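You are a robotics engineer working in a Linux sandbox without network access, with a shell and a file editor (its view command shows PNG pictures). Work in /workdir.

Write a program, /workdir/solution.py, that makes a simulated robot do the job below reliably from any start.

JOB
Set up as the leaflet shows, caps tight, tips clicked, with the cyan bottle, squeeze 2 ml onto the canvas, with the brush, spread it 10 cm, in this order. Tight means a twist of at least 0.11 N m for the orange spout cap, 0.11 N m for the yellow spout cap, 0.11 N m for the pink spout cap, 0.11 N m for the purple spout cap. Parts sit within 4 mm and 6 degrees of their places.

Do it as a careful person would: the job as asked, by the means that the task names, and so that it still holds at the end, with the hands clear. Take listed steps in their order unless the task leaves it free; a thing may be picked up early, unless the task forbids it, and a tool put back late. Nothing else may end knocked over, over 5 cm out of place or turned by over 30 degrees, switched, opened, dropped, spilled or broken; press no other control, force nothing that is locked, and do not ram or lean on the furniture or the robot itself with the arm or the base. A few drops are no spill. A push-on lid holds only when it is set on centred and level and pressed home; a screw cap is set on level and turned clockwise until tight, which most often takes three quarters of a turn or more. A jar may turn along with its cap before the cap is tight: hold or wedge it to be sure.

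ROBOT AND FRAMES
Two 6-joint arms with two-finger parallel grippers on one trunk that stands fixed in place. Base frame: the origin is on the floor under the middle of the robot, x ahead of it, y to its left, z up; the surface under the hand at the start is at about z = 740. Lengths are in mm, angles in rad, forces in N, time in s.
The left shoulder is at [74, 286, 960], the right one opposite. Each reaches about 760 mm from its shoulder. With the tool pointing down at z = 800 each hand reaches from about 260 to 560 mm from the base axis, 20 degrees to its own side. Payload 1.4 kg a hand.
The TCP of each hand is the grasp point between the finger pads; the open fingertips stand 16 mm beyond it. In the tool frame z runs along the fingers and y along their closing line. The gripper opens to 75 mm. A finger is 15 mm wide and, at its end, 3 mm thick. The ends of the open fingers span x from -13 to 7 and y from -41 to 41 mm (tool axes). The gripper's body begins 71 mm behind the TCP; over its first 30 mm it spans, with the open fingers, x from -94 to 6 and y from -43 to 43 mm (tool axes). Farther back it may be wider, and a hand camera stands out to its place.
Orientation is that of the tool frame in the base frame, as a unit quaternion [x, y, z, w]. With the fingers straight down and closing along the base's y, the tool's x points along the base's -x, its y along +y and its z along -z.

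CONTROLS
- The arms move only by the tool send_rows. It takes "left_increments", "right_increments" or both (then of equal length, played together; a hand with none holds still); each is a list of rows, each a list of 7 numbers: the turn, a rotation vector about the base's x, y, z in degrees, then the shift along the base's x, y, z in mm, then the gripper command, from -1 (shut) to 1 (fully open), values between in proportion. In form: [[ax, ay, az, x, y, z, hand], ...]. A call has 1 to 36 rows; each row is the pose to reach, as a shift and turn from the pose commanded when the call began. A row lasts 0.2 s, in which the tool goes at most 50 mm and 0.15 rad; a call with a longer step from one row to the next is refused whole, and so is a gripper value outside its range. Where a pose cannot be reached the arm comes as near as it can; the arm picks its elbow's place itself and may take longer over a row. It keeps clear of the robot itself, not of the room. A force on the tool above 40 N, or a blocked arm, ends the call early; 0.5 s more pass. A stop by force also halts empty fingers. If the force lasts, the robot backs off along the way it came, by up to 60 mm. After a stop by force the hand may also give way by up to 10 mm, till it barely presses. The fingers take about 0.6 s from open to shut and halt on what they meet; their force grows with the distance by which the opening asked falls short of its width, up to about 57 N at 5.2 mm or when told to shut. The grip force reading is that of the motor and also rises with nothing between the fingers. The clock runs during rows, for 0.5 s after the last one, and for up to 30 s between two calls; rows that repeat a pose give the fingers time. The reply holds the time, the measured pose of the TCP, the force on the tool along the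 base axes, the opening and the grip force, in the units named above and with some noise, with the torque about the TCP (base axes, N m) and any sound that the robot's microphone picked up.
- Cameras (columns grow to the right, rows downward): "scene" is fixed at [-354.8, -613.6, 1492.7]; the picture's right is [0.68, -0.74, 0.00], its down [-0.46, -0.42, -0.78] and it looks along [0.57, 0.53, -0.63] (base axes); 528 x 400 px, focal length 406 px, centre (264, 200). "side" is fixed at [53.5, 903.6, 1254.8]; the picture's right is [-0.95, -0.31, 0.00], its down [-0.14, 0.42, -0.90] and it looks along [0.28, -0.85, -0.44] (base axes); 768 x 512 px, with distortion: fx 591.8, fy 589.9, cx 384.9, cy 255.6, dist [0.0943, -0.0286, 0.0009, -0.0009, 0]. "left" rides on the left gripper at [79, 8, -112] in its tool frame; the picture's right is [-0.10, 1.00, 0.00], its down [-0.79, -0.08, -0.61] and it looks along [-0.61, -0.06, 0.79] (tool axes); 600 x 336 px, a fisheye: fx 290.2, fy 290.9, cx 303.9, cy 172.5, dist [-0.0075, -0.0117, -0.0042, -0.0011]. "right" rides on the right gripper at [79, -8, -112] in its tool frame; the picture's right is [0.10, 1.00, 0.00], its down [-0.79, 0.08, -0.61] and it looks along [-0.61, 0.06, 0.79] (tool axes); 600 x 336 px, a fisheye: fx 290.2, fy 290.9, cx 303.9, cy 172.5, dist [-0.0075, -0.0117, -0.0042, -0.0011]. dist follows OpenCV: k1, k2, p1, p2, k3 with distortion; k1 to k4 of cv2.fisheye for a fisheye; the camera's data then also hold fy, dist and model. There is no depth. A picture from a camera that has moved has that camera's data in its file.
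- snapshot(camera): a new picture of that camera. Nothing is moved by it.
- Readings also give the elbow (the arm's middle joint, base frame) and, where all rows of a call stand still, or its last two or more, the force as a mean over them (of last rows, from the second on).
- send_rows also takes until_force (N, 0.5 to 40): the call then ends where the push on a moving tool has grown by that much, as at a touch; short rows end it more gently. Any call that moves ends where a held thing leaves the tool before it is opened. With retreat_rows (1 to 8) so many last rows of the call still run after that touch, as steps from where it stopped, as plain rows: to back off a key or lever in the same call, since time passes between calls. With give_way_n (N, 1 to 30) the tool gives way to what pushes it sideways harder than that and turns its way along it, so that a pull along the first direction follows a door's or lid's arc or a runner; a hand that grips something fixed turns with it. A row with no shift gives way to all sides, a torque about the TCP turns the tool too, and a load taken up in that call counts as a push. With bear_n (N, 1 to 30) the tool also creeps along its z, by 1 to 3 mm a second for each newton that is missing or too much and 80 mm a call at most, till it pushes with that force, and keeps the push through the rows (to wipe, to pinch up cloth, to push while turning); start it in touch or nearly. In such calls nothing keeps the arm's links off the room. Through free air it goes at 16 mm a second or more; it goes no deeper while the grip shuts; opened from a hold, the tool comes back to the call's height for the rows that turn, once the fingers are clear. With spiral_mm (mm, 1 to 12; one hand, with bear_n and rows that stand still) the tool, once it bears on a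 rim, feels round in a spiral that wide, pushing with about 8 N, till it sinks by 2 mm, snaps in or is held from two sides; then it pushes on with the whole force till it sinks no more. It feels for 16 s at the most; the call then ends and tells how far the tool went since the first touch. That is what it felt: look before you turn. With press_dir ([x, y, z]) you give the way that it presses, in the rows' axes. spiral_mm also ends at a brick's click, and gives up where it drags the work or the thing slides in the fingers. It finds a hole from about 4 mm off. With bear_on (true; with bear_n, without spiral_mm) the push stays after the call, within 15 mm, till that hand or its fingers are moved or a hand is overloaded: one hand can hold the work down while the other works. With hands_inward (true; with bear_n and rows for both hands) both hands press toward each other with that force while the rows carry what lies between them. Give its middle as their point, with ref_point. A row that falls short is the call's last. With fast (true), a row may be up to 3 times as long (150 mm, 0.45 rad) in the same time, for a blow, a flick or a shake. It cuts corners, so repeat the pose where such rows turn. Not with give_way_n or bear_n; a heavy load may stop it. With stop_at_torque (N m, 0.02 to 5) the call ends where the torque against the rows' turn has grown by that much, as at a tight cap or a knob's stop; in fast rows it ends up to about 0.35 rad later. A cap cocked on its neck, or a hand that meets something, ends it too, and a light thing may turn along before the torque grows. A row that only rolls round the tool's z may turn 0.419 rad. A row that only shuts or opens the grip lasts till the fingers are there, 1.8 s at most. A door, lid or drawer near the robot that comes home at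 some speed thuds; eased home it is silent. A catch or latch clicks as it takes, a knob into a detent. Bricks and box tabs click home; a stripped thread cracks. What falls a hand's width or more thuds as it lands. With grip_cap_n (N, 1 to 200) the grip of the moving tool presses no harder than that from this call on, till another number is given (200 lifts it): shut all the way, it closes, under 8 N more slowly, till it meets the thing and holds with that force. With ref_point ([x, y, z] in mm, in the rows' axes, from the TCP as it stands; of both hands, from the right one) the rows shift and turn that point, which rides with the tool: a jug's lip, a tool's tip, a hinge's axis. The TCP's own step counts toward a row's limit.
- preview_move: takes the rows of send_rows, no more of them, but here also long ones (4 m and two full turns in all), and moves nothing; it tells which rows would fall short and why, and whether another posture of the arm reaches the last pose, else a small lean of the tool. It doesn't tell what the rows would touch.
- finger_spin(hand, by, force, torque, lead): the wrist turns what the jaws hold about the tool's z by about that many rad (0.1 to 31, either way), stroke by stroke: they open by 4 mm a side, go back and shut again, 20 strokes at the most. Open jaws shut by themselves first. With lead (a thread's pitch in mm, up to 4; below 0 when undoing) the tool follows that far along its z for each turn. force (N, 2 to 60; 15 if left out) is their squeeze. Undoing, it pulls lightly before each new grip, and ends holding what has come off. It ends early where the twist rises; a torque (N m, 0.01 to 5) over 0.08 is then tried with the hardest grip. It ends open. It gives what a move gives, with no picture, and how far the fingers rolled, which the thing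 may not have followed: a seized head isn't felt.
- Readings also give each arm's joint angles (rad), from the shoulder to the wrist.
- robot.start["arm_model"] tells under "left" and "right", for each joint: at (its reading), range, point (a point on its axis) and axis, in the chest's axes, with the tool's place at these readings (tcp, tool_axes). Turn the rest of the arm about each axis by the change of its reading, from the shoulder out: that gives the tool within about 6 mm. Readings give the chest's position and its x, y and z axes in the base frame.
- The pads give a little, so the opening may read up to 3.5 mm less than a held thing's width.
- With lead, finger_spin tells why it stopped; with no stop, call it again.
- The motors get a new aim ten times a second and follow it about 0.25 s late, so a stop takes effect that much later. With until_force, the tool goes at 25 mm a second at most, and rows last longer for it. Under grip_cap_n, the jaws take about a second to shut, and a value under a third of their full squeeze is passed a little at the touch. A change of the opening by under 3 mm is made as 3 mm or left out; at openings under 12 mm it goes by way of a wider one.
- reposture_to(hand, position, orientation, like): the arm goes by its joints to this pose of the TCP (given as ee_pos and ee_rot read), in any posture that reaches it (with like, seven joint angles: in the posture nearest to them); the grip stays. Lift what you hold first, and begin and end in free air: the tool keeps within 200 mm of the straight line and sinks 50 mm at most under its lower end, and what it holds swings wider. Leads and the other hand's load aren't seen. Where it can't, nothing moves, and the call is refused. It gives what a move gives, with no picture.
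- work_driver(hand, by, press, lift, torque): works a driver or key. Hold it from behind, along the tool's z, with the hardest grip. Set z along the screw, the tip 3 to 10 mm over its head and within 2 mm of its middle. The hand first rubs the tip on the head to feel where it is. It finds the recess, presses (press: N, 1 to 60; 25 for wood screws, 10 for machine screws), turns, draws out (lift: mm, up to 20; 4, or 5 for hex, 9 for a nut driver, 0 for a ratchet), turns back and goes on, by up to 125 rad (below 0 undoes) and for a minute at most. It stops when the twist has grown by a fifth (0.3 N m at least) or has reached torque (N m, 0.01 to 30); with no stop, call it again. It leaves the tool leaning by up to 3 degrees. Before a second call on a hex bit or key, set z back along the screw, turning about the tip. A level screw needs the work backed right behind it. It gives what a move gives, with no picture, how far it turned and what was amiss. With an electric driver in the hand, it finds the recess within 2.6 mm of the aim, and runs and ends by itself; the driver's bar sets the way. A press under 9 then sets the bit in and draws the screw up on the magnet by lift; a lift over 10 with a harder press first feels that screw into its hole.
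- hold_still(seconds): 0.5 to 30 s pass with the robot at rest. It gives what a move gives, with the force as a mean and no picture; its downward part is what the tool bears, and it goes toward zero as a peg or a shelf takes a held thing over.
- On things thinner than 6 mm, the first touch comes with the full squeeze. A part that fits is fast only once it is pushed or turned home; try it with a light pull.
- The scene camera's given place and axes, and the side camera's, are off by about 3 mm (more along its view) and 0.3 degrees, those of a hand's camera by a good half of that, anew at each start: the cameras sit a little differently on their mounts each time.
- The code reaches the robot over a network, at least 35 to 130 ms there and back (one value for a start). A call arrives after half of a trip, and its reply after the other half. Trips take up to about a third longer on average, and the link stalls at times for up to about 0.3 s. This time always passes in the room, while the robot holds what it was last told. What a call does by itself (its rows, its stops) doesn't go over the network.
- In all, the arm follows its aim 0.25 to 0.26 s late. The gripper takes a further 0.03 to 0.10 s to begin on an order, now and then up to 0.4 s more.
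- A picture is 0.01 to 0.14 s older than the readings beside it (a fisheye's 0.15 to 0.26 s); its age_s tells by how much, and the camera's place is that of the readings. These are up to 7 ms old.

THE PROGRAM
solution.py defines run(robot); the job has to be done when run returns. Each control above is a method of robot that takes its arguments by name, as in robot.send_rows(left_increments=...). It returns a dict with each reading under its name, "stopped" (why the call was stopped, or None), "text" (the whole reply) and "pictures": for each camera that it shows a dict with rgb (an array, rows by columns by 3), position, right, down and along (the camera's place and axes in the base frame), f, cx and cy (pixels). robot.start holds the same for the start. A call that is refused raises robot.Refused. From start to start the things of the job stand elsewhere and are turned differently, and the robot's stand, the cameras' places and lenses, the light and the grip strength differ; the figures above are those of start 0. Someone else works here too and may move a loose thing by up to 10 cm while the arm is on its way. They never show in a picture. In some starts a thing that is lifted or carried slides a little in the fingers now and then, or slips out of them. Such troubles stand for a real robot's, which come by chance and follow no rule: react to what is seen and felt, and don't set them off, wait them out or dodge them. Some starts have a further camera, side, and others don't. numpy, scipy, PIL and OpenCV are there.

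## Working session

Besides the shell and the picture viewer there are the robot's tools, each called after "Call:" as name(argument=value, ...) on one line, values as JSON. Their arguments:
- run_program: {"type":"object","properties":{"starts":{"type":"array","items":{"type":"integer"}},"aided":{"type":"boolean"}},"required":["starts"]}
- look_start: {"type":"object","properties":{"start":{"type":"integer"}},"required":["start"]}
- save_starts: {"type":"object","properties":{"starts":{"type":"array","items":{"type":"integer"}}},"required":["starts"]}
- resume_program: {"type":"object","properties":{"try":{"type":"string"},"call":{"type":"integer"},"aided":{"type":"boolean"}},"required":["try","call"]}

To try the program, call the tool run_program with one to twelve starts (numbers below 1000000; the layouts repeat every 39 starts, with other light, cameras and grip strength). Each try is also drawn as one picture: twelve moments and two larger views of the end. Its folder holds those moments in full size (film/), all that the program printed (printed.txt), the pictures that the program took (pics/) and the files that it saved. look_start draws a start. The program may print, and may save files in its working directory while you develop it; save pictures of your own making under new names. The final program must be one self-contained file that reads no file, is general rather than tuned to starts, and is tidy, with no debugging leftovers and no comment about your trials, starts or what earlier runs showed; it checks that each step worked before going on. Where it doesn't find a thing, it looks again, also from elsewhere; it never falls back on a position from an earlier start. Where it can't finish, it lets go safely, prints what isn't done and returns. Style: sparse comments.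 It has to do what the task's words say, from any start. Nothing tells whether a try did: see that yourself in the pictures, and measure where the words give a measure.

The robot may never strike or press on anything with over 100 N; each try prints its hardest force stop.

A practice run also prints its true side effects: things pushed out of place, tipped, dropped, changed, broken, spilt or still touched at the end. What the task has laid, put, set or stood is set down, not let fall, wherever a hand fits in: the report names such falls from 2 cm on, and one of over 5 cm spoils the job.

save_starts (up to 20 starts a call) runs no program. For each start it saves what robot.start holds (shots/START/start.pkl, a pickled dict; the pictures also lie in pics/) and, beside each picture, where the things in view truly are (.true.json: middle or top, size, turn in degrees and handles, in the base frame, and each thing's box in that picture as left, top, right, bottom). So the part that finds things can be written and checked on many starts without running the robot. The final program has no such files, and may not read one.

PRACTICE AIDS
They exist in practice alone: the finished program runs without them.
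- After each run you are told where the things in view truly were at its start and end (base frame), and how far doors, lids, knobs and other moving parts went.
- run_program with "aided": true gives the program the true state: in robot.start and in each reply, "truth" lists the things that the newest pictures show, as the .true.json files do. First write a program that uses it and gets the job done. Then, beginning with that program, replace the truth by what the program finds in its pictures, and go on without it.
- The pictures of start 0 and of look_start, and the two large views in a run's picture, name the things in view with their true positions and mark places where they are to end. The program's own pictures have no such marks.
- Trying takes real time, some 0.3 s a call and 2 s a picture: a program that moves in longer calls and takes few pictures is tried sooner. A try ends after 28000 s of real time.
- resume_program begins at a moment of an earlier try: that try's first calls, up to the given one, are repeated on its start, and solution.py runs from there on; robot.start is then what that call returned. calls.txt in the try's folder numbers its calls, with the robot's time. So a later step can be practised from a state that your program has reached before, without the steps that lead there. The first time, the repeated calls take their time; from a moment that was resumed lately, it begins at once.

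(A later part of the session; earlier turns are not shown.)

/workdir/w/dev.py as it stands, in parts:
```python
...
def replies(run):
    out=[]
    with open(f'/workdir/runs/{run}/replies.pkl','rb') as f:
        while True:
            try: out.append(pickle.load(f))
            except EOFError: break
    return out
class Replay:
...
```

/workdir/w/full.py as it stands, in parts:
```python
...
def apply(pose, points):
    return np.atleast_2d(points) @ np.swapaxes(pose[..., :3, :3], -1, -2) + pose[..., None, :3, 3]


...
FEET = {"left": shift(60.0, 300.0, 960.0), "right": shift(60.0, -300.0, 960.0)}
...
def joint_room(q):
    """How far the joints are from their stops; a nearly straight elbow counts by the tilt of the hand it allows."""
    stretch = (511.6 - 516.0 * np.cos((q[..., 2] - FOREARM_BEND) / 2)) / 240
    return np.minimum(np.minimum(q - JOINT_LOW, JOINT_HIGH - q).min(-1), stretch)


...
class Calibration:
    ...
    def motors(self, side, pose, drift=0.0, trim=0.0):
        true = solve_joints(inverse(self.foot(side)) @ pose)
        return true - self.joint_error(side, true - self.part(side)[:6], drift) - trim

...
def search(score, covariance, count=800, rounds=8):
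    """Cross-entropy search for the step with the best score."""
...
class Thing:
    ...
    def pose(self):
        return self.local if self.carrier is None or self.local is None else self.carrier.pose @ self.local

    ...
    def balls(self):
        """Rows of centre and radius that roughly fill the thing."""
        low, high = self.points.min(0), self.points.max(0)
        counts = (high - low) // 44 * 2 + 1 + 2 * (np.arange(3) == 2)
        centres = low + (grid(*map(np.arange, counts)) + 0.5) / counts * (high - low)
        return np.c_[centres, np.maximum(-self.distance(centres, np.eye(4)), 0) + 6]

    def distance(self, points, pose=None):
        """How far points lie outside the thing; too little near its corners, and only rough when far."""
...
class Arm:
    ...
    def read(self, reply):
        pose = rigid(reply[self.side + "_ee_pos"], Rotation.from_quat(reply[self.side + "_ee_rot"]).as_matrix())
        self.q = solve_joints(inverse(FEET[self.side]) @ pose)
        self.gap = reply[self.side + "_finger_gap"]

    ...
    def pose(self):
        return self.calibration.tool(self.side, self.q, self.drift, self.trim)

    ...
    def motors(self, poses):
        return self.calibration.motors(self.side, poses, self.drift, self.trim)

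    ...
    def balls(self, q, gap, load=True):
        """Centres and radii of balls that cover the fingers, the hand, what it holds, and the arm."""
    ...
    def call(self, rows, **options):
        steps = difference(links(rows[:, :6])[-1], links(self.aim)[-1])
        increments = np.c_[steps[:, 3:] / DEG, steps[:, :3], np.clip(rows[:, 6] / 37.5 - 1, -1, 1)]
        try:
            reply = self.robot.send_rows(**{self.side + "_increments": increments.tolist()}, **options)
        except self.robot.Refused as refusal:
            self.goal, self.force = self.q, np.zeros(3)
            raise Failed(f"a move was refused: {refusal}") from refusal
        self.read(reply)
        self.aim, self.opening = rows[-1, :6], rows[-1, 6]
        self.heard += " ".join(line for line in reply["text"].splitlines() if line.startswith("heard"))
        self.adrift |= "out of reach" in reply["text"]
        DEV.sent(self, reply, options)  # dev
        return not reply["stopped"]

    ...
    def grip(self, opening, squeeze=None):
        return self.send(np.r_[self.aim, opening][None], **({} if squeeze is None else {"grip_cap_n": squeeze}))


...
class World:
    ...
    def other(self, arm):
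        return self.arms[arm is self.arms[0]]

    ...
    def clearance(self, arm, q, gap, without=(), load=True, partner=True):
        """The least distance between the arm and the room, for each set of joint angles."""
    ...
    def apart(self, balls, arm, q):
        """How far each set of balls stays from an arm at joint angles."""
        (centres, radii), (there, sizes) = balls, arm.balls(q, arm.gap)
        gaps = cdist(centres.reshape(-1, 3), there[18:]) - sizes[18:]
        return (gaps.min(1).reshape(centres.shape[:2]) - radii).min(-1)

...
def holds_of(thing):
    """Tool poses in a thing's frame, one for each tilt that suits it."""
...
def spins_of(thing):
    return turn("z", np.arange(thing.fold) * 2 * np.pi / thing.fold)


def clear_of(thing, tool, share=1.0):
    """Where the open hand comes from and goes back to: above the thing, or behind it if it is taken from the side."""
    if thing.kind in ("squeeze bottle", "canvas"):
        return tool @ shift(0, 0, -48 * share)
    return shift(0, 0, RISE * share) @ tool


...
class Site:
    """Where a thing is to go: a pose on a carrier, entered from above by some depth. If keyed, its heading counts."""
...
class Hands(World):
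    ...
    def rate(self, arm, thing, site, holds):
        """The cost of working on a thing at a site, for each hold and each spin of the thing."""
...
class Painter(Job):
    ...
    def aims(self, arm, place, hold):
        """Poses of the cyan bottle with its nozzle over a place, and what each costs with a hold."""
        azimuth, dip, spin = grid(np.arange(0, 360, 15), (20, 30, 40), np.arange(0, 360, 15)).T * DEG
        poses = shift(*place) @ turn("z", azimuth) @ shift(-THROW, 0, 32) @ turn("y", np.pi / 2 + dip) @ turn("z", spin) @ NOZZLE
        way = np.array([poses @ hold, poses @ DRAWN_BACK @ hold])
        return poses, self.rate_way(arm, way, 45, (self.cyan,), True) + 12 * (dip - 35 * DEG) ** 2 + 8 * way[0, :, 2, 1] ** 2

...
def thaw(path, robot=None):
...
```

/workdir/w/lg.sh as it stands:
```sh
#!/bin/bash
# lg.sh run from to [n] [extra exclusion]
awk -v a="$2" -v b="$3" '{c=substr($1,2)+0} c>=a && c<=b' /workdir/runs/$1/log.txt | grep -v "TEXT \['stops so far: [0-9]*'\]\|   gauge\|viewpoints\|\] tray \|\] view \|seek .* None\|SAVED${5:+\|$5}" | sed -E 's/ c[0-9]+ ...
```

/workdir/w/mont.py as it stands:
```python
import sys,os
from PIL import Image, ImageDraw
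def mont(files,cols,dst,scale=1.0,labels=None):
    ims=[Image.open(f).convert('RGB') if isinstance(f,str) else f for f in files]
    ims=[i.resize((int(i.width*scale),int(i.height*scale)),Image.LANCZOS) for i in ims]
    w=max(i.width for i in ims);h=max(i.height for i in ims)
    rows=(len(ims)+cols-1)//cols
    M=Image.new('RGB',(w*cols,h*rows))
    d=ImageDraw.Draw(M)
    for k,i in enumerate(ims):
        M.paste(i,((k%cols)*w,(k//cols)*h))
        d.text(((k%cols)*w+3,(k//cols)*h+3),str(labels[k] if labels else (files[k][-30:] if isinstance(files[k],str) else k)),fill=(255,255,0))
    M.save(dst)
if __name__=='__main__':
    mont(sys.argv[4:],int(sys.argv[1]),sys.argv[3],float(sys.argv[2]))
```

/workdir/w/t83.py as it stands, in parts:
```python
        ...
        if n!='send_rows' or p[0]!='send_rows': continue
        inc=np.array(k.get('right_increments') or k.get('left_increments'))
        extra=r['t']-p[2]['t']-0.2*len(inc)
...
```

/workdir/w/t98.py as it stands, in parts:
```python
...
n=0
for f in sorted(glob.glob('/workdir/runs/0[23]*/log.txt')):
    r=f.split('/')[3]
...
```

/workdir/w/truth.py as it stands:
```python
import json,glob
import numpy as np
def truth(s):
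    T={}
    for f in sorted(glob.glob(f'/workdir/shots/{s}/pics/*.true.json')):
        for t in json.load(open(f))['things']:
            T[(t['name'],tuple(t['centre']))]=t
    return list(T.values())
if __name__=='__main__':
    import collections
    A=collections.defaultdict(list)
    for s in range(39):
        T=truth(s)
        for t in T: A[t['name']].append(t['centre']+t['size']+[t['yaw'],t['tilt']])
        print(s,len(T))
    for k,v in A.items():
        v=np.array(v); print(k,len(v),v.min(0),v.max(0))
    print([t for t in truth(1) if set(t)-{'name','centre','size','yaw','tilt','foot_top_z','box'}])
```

```bash
cd /workdir/w; ./lg.sh 037_start74 214 258 80 "slid\|find "
```

```text
[214 t463] sent r miss [ 0.8 1.7 -3.7] gap 35.90 gf 0.00 
[215 t464] sent r miss [0.4 0.9 5.2] gap 35.90 gf 0.00 
[217 t464] PLACED pink bottle 0.92 148.00 [-0.46 -0.36 0.86] 0.08 
[217 t464] STEP purple bottle
[217 t464] plan purple bottle 1.27 right direct 31.00
[218 t470] sent r miss [-11.3 -0.8 -8.6] gap 35.90 gf 0.10 
[218 t470] TEXT ["right hand out of reach, approached as far as the arm can: row 21 (row 21: the arm would meet the robot's body; short by 7.0 mm and 0.01 rad)"]
[219 t470] refit purple bottle 0.88 106.00 [ 0.61 -0.09 0. -0.01 0. -0. ] [0.68 0.49]
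[220 t473] sent r miss [ 0.5 -0.2 1.2] gap 35.90 gf 0.00 
[221 t474] sent r miss [ -7.2 -2.4 -20.1] gap 35.90 gf 0.10 
[221 t474] TEXT ["right hand out of reach, approached as far as the arm can: row 4 (row 4: the arm would meet the robot's body; short by 7.0 mm and 0.0 rad)"]
[221 t474] settle [ -7.25 -2.35 -20.05 1.4 2.67 -13.23]
[221 t474] TROUBLE Failed something is in the hand's way
[222 t477] sent l miss [ 0.6 0.4 -1.3] gap 9.40 gf 0.20 
[223 t480] sent r miss [0.4 1.7 0.9] gap 35.90 gf 0.00 
[223 t480] plan purple bottle 1.27 right direct 31.00
[224 t481] sent r miss [-6.9 -0.7 6.8] gap 35.90 gf 0.00 
[224 t481] TEXT ["right hand out of reach, approached as far as the arm can: row 1 (row 1: the arm would meet the robot's body; short by 5.0 mm and 0.0 rad)"]
[225 t481] refit purple bottle 0.91 116.00 [ 0.05 -0.04 0.04 -0.02 0. 0. ] [0.71 0.47]
[226 t484] sent r miss [1. 0.9 0.5] gap 35.90 gf 0.00 
[227 t485] sent r miss [ -6.4 0.4 -16.3] gap 35.90 gf 0.10 
[227 t485] TEXT ["right hand out of reach, approached as far as the arm can: row 2 (row 2: the arm would meet the robot's body; short by 5.0 mm and 0.0 rad)"]
[227 t485] settle [ -6.39 0.39 -16.31 -0.47 2.43 -7.24]
[228 t487] sent r miss [ -5. 0.5 -14.5] gap 35.90 gf 0.20 
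[228 t487] at grasp [ -5.05 0.49 -14.49] [ 248.96 -343.06 739.99]
[229 t488] sent r miss [ -5.2 0.5 -14.5] gap 35.90 gf 0.00 
[230 t489] sent r miss [-4.5 -0. 17.1] gap 35.90 gf 0.00 
[230 t489] TEXT ["right hand out of reach, approached as far as the arm can: row 2 (row 2: the arm would meet the robot's body; short by 8.0 mm and 0.0 rad)"]
[230 t489] TROUBLE Failed the fingers missed the purple bottle
[231 t492] sent l miss [-0. -0.2 -1.8] gap 9.40 gf 0.10 
[232 t493] sent r miss [-3.7 -0.4 16.9] gap 47.90 gf 0.10 
[233 t493] sent r miss [-0. 0. 40.] gap 47.90 gf 0.00 
[233 t493] TEXT ["right hand out of reach, approached as far as the arm can: row 1 (row 1: the arm would meet the robot's body; short by 6.0 mm and 0.0 rad)"]
[234 t496] sent r miss [-1.7 -0.2 -1.6] gap 47.90 gf 0.10 
[235 t497] sent r miss [-42.7 26.4 83.6] gap 47.90 gf 0.20 
[235 t497] TEXT ["right hand out of reach, approached as far as the arm can: row 1 (row 1: the arm would meet the robot's body; short by 4.0 mm and 0.0 rad)"]
[236 t497] seek purple bottle (0.79, array([ 248.51, -343.07, 740.1 ]))
[238 t501] sent r miss [-1.3 0.9 -2.7] gap 10.00 gf 0.10 
[239 t506] sent r miss [ 1.1 -0.4 -0.5] gap 10.00 gf 0.00 
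[240 t506] seek purple bottle (0.72, array([ 248.28, -343.29, 740.08]))
[240 t506] plan purple bottle 1.26 right direct 31.00
[241 t512] sent r miss [ 0.5 2. -35.4] gap 38.10 gf 0.00 
[241 t512] TEXT ["right hand out of reach, approached as far as the arm can: row 19 (row 19: the arm would meet the robot's body; short by 17.0 mm and 0.0 rad)"]
[242 t512] refit purple bottle 0.84 95.00 [-0.37 0.13 -0.07 0.01 0. 0. ] [0.65 0.43]
[243 t516] sent r miss [0.3 0.2 0.9] gap 38.10 gf 0.00 
[244 t517] sent r miss [ -0.4 2.1 -57.8] gap 38.10 gf 0.00 
[244 t517] TEXT ["right hand out of reach, approached as far as the arm can: row 2 (row 2: the arm would meet the robot's body; short by 5.0 mm and 0.0 rad)"]
[244 t517] settle [ -0.41 2.1 -57.8 6.41 -2.32 -2.39]
[244 t517] TROUBLE Failed something is in the hand's way
[245 t520] sent l miss [0.2 0.6 0.7] gap 9.40 gf 0.10 
[246 t522] sent r miss [-0.5 -0.5 0.2] gap 38.10 gf 0.10 
[246 t522] plan purple bottle 1.27 right direct 31.00
[247 t523] sent r miss [ -0.9 1.6 -31.7] gap 38.10 gf 0.10 
[247 t523] TEXT ["right hand out of reach, approached as far as the arm can: row 1 (row 1: the arm would meet the robot's body; short by 8.0 mm and 0.0 rad)"]
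[248 t523] refit purple bottle 0.83 98.00 [ 1.13 -0.07 0.01 -0.02 0.01 0. ] [0.67 0.43]
[249 t527] sent r miss [0.8 1. 0.4] gap 38.10 gf 0.20 
[250 t528] sent r miss [ 0.4 2.4 -57.7] gap 38.10 gf 0.00 
[250 t528] TEXT ["right hand out of reach, approached as far as the arm can: row 1 (row 1: the arm would meet the robot's body; short by 5.0 mm and 0.0 rad)"]
[250 t528] settle [ 0.41 2.38 -57.69 3.63 -13.63 1.43]
[250 t528] TROUBLE Failed something is in the hand's way
[251 t530] sent l miss [-1. -0.3 -0.1] gap 9.40 gf 0.10 
[252 t533] sent r miss [ 0.7 -0.3 -0.3] gap 38.10 gf 0.10 
[252 t533] plan purple bottle 1.26 right direct 31.00
[253 t534] sent r miss [ 1.2 2. -32. ] gap 38.10 gf 0.10 
[253 t534] TEXT ["right hand out of reach, approached as far as the arm can: row 1 (row 1: the arm would meet the robot's body; short by 8.0 mm and 0.0 rad)"]
[254 t534] refit purple bottle 0.83 97.00 [-0.23 -0.25 -0.06 -0.01 0. 0. ] [0.69 0.42]
[255 t537] sent r miss [-0.1 1.1 0.5] gap 38.10 gf 0.10 
[256 t538] sent r miss [ 0.5 1.9 -57.8] gap 38.10 gf 0.10 
[256 t538] TEXT ["right hand out of reach, approached as far as the arm can: row 1 (row 1: the arm would meet the robot's body; short by 4.0 mm and 0.0 rad)"]
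[256 t538] settle [ 0.53 1.87 -57.8 5.49 -12. -3.28]
[256 t538] TROUBLE Failed something is in the hand's way
[257 t541] sent l miss [0.5 0.1 1. ] gap 9.40 gf 0.00 
[258 t544] sent r miss [0.5 1.1 0.4] gap 38.10 gf 0.20 
[258 t544] GAVE UP purple bottle something is in the hand's way
[258 t544] STEP orange cap
[258 t544] plan orange cap 2.38 left direct 42.00
```

```bash
cd /workdir/w; grep -l "meet the robot" ../runs/*/log.txt | tr '\n' ' '; echo; grep -h -o "(row [0-9]*: [^;]*;" ../runs/0[23]*/log.txt | sed 's/row [0-9]*: //' | sort | uniq -c; cat > t100.py <<'E'
from dev import *
import re
os.makedirs('/tmp/rp',exist_ok=True); os.chdir('/tmp/rp')
w=thaw('/workdir/runs/037_start72/state_checking_the_canvas.pkl',Replay('037_start72'))
t=w.cyan; print(t.pose[:3,3]); H=holds_of(t)
for a in w.arms:
    c=w.rate(a,t,Site(None,t.pose),H); print(a.side,c.min(1),c.argmin(1)*10)
    i,j=np.unravel_index(c.argmin(),c.shape); tool=t.pose@spins_of(t)[j]@H[i]
    for s in 0,.7,1: q=a.motors(clear_of(t,tool,s)); print(s,q,joint_room(q),w.clearance(a,q[None],59,(t,),False,False))
place=apply(w.canvas.pose,(-15,-55,17.6))[0]
for a in w.arms: print([round(float(w.aims(a,place,h)[1].min()),1) for h in H])
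# body contacts
w=thaw('/workdir/runs/037_start74/state_pink_bottle.pkl',Replay('037_start74'))
for f in sorted(glob.glob('/workdir/runs/0[23]*/log.txt')):
    if "meet the robot" not in open(f).read(): continue
    run=f.split('/')[3]
    try: R=replies(run)
    except Exception: continue
    for n,k,r in R[1:]:
        m=re.search(r"(left|right) hand out of reach.*meet the robot.*short by ([\d.]+)",r['text'])
        if m:
            s=m[1]; a=w.arms[s=='right']; o=w.other(a); a.read(r); o.read(r)
            a.trim=0*a.trim; c,rr=a.balls(a.q[None],a.gap,False); d=(w.plate.distance(c)-rr)[0]; i=d.argmin()
            foot=(np.hypot(*(c[0,:41,:2]-FEET[s][:2,3]).T)-rr[:41]); j=foot.argmin()
            print(run,s,a.q,'plate',d[i].round(),i,c[0,i].round(),'foot',foot[j].round(),j,c[0,j].round(),'other',w.apart((c,rr),o,o.q).round())
E
python t100.py 2>&1 | cut -c1-190 | tail -60
```

```text
../runs/021_start27/log.txt ../runs/023_start27/log.txt ../runs/028_start0/log.txt ../runs/028_start6/log.txt ../runs/037_start74/log.txt 
      5 (joint 4 at its end (1 is at the shoulder);
      3 (the arm can't take that pose from this posture;
      2 (the arm is stretched;
     13 (the arm would meet the other arm;
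     20 (the arm would meet the robot's body;
[ 229.19 -392.26  740.06]
left [ inf  inf  inf  inf 9.67 5.28 3.88 3.82] [  0   0   0   0 260 260 260 260]
0 [-1.24  1.3   0.92 -0.35 -0.45  0.16] 0.10456821244056845 [5.75]
0.7 [-1.21  1.15  1.19 -0.47 -0.48  0.17] 0.19255005604436293 [15.59]
1 [-1.19  1.1   1.29 -0.51 -0.49  0.18] 0.20598373895552524 [17.52]
right [29.01   inf   inf   inf   inf   inf   inf   inf] [260   0   0   0   0   0   0   0]
0 [ 0.03  0.08  2.6   0.65 -0.79  1.85] 0.1666743406767881 [6.28]
0.7 [ 0.15  0.05  2.51  0.88 -0.76  2.02] 0.003405462301888651 [11.82]
1 [ 0.2   0.05  2.47  0.97 -0.74  2.08] -0.05967181305878855 [17.83]
[1.9, 1.4, 1.2, 1.2, 1.1, 1.1, 1.1, 1.1]
[1.5, 1.1, 1.0, 0.9, 0.9, 0.9, 0.8, 0.8]
021_start27 left [-1.06  0.73  1.75  0.34 -0.55  1.19] plate 15.0 32 [208. -89. 875.] foot 375.0 26 [245. -52. 838.] other [226.]
023_start27 left [-1.06  0.74  1.74  0.34 -0.55  1.19] plate 15.0 32 [209. -90. 874.] foot 377.0 26 [246. -54. 837.] other [225.]
023_start27 left [-1.07  0.74  1.74  0.34 -0.55  1.19] plate 14.0 32 [207. -90. 873.] foot 376.0 26 [245. -53. 836.] other [226.]
028_start0 right [ 1.    0.2   2.39  0.22 -0.31  0.82] plate -10.0 40 [115. -83. 868.] foot 207.0 40 [115. -83. 868.] other [297.]
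028_start6 left [-1.02 -0.27  2.73  0.21  0.58 -0.95] plate -7.0 40 [101. 164. 871.] foot 126.0 40 [101. 164. 871.] other [363.]
037_start74 right [-0.27 -0.57  2.6   0.58  0.14 -0.22] plate 73.0 40 [ 129. -350.  951.] foot 70.0 40 [ 129. -350.  951.] other [380.]
037_start74 right [-0.27 -0.56  2.66  0.53  0.14 -0.22] plate 60.0 40 [ 126. -349.  938.] foot 66.0 40 [ 126. -349.  938.] other [379.]
037_start74 right [-0.28 -0.56  2.66  0.53  0.15 -0.23] plate 58.0 40 [ 126. -350.  936.] foot 66.0 40 [ 126. -350.  936.] other [381.]
037_start74 right [-0.29 -0.55  2.67  0.51  0.15 -0.23] plate 56.0 40 [ 125. -351.  934.] foot 67.0 40 [ 125. -351.  934.] other [382.]
037_start74 right [-0.28 -0.55  2.7   0.48  0.14 -0.23] plate 49.0 40 [ 124. -350.  927.] foot 65.0 40 [ 124. -350.  927.] other [382.]
037_start74 right [-0.28 -0.55  2.7   0.49  0.14 -0.23] plate 50.0 40 [ 123. -350.  928.] foot 64.0 40 [ 123. -350.  928.] other [383.]
037_start74 right [-0.29 -0.55  2.69  0.49  0.15 -0.23] plate 51.0 40 [ 123. -350.  929.] foot 65.0 40 [ 123. -350.  929.] other [383.]
037_start74 right [-0.3  -0.62  2.51  0.75  0.15 -0.25] plate 85.0 0 [ 246. -325.  907.] foot 62.0 40 [ 118. -352.  981.] other [388.]
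037_start74 right [-0.3  -0.62  2.53  0.73  0.15 -0.24] plate 84.0 0 [ 247. -325.  904.] foot 62.0 40 [ 119. -352.  976.] other [388.]
037_start74 right [-0.3  -0.61  2.52  0.74  0.14 -0.23] plate 84.0 0 [ 248. -325.  903.] foot 63.0 40 [ 120. -351.  978.] other [386.]
037_start74 right [-0.3  -0.61  2.52  0.74  0.14 -0.24] plate 84.0 0 [ 247. -325.  903.] foot 63.0 40 [ 120. -352.  977.] other [387.]
037_start74 right [-0.3  -0.62  2.52  0.74  0.14 -0.24] plate 83.0 0 [ 246. -324.  903.] foot 62.0 40 [ 119. -351.  977.] other [387.]
037_start74 right [-0.3  -0.61  2.52  0.74  0.14 -0.24] plate 84.0 0 [ 247. -325.  903.] foot 63.0 40 [ 119. -352.  977.] other [387.]
037_start74 right [-0.2  -0.32  2.42  0.78 -0.   -0.  ] plate 74.0 1 [ 246. -347.  879.] foot 71.0 40 [ 143. -327.  982.] other [80.]
037_start74 right [-0.2  -0.32  2.42  0.78 -0.   -0.  ] plate 74.0 1 [ 246. -347.  879.] foot 71.0 40 [ 142. -327.  982.] other [80.]
```

```bash
cd /workdir/w; grep -l "pulse lasted 0.8" ../runs/*/log.txt; grep -h "pulse lasted\|DOSE" $(grep -l "pulse lasted" ../runs/0[0-2]*/log.txt ../runs/03[0-3]*/log.txt) | cut -d']' -f2 | cut -c1-50 | paste - - | head -60; python - <<'E'
from dev import *
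for run in '037_start75','037_start71':
  R=replies(run)
  for i,(n,k,r) in enumerate(R):
    if n=='send_rows' and k.get('grip_cap_n')==12.0: print(run,np.round(k['right_increments'],2).tolist(),round(r['t']-R[i-1][2]['t'],2),round(R[i+1][2]['t']-r['t'],2), r['text'].splitlines()[-1][:80])
E
```

```text
../runs/031_start13/log.txt
../runs/031_start22/log.txt
../runs/037_start66/log.txt
../runs/037_start67/log.txt
../runs/037_start70/log.txt
../runs/037_start73/log.txt
../runs/037_start74/log.txt
 pulse lasted 1.30	 DOSETEST jog 6 volume 1.66 [ 14.82 -12.05   1.  
 pulse lasted 1.30	 DOSETEST jog 6 volume 3.45 [ 13.2  -10.59   1.  
 pulse lasted 1.00	 DOSETEST jog 6 volume 4.93 [12.63 -9.94  1.  
 pulse lasted 1.30	 DOSETEST jog 3 volume 2.00 [-11.28  13.27   1.  
 pulse lasted 1.30	 DOSETEST jog 3 volume 4.14 [-10.01  12.33   1.  
 pulse lasted 1.30	 DOSETEST jog 3 volume 6.58 [-8.88 11.97  1.  
 pulse lasted 1.30	 DOSETEST jog 10 volume 1.19 [ 7.07 -7.21  1.  
 pulse lasted 1.30	 DOSETEST jog 10 volume 2.37 [ 5.84 -6.49  1.  
 pulse lasted 1.30	 DOSETEST jog 10 volume 4.02 [ 6.27 -7.14  1.  
 pulse lasted 0.80	 DOSETEST jog 6 volume 0.90 [ 6.67 -9.49  1.  
 pulse lasted 1.30	 DOSETEST jog 6 volume 2.48 [ 6.11 -5.93  1.  
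 pulse lasted 1.30	 DOSETEST jog 6 volume 4.02 [ 6.67 -5.64  1.  
 pulse lasted 1.30	 DOSETEST jog 1.50 volume 1.34 [ 6.09 -5.03  1.  
 pulse lasted 1.30	 DOSETEST jog 1.50 volume 2.83 [ 5.1  -5.39  1.  
 pulse lasted 1.40	 DOSETEST jog 1.50 volume 4.31 [ 5.19 -4.45  1.  
 pulse lasted 1.00	 DOSETEST jog 6 volume 1.09 [-18.07  10.67   1.  
 pulse lasted 1.40	 DOSETEST jog 6 volume 2.76 [-17.44  11.51   1.  
 pulse lasted 0.90	 DOSETEST jog 6 volume 4.04 [-17.24  11.64   1.  
 pulse lasted 0.80	 DOSETEST jog 3 volume 1.15 [-17.75  11.55   1.  
 pulse lasted 1.30	 DOSETEST jog 3 volume 2.80 [-16.83  11.85   1.  
 pulse lasted 1.40	 DOSETEST jog 3 volume 4.82 [-16.82  11.54   1.  
 pulse lasted 0.90	 DOSETEST jog 10 volume 1.09 [-14.3   19.75   1.  
 pulse lasted 1.40	 DOSETEST jog 10 volume 2.92 [-12.45  18.16   1.  
 pulse lasted 1.40	 DOSETEST jog 10 volume 5.05 [-12.28  17.32   1.  
 pulse lasted 0.80	 DOSETEST jog 6 volume 0.52 [13.49 -5.35  1.  
 pulse lasted 1.40	 DOSETEST jog 6 volume 1.31 [10.53 -6.01  1.  
 pulse lasted 0.90	 DOSETEST jog 6 volume 1.88 [10.23 -5.79  1.  
 pulse lasted 0.90	 DOSETEST jog 1.50 volume 0.67 [-9.56 13.25  1.  
 pulse lasted 1.40	 DOSETEST jog 1.50 volume 1.61 [-7.29 11.45  1.  
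 pulse lasted 0.90	 DOSETEST jog 1.50 volume 2.48 [-7.21 11.48  1.  
 pulse lasted 1.00	 DOSETEST volume 1.77 [0.55 1.62 1.  
 pulse lasted 1.00	 DOSETEST volume 3.72 [-0.02  2.2   1.  
 pulse lasted 1.00	 DOSETEST volume 1.30 [-2.91  2.32  1.  
 pulse lasted 1.00	 DOSETEST volume 2.72 [-0.86  1.72  1.  
 pulse lasted 1.00	 DOSETEST volume 1.30 [1.75 0.88 1.  
 pulse lasted 1.00	 DOSETEST volume 2.55 [2.02 1.49 1.  
 pulse lasted 0.90	 DOSETEST volume 0.92 [-2.66  2.38  1.  
 pulse lasted 1.00	 DOSETEST volume 1.95 [-2.41  1.19  1.  
 pulse lasted 1.00	 DOSETEST volume 0.94 [0.88 7.92 1.  
 pulse lasted 1.00	 DOSETEST volume 1.92 [0.83 9.3  1.  
 pulse lasted 1.00	 DOSETEST volume 1.10 [-1.21  3.88  1.  
 pulse lasted 0.90	 DOSETEST volume 1.92 [-2.58  5.4   1.  
 pulse lasted 1.20	 DOSETEST volume 0.94 [2.38 0.08 1.  
 pulse lasted 1.00	 DOSETEST volume 2.18 [ 3.09 -0.09  1.  
 pulse lasted 1.00	 DOSETEST volume 0.82 [-3.28  0.44  1.  
 pulse lasted 0.90	 DOSETEST volume 1.93 [-4.17  2.67  1.  
 pulse lasted 1.10	 DOSETEST volume 1.25 [-6.17  7.71  1.  
 pulse lasted 1.10	 DOSETEST volume 2.47 [-5.97  8.3   1.  
 pulse lasted 1.00	 DOSETEST volume 0.94 [ 6.8  -3.16  1.  
 pulse lasted 1.00	 DOSETEST volume 2.17 [ 4.79 -1.31  1.  
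 pulse lasted 1.10	 DOSETEST volume 0.57 [-2.24  3.32  1.  
 pulse lasted 1.10	 DOSETEST volume 1.36 [-0.85  1.71  1.  
 pulse lasted 1.10	 DOSETEST volume 0.64 [-2.06 -1.45  1.  
 pulse lasted 1.10	 DOSETEST volume 1.51 [-1.39 -2.2   1.  
 pulse lasted 1.10	 DOSETEST volume 0.64 [-3.78 -0.83  1.  
 pulse lasted 1.00	 DOSETEST volume 1.23 [-2.2  -0.58  1.  
 pulse lasted 1.00	 DOSETEST volume 0.55 [2.32 0.34 1.  
 pulse lasted 1.10	 DOSETEST volume 1.30 [0.48 1.54 1.  
 pulse lasted 1.10	 DOSETEST volume 0.61 [-3.45 -1.55  1.  
 pulse lasted 1.10	 DOSETEST volume 1.48 [-4.56 -1.04  1.  
037_start75 [[0.04, -0.04, -0.22, 1.75, -1.03, -1.54, -1.0], [0.04, -0.04, -0.22, 1.76, -1.01, -3.54, -1.0]] 1.1 1.4 chest axes: [[1.0, 0.0, 0.0], [0.0, 1.0, 0.0], [0.0, 0.0, 1.0]]
037_start75 [[-0.03, 0.04, 0.0, -0.0, 0.04, -4.45, -1.0]] 1.3 1.5 chest axes: [[1.0, 0.0, 0.0], [0.0, 1.0, 0.0], [0.0, 0.0, 1.0]]
037_start75 [[-0.03, 0.04, 0.0, -0.0, 0.04, -4.45, -1.0]] 0.9 1.5 chest axes: [[1.0, 0.0, 0.0], [0.0, 1.0, 0.0], [0.0, 0.0, 1.0]]
037_start71 [[0.02, -0.02, -0.0, 0.05, 0.09, -1.88, -1.0], [0.02, -0.02, -0.0, 0.06, 0.14, -3.88, -1.0]] 1.0 1.5 chest axes: [[1.0, 0.0, 0.0], [0.0, 1.0, 0.0], [0.0, 0.0, 1.0]]
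037_start71 [[-0.05, -0.02, 0.18, -1.27, 1.91, -4.2, -1.0]] 1.4 1.4 chest axes: [[1.0, 0.0, 0.0], [0.0, 1.0, 0.0], [0.0, 0.0, 1.0]]
037_start71 [[-0.05, -0.02, 0.18, -1.27, 1.91, -4.2, -1.0]] 1.4 1.4 chest axes: [[1.0, 0.0, 0.0], [0.0, 1.0, 0.0], [0.0, 0.0, 1.0]]
```

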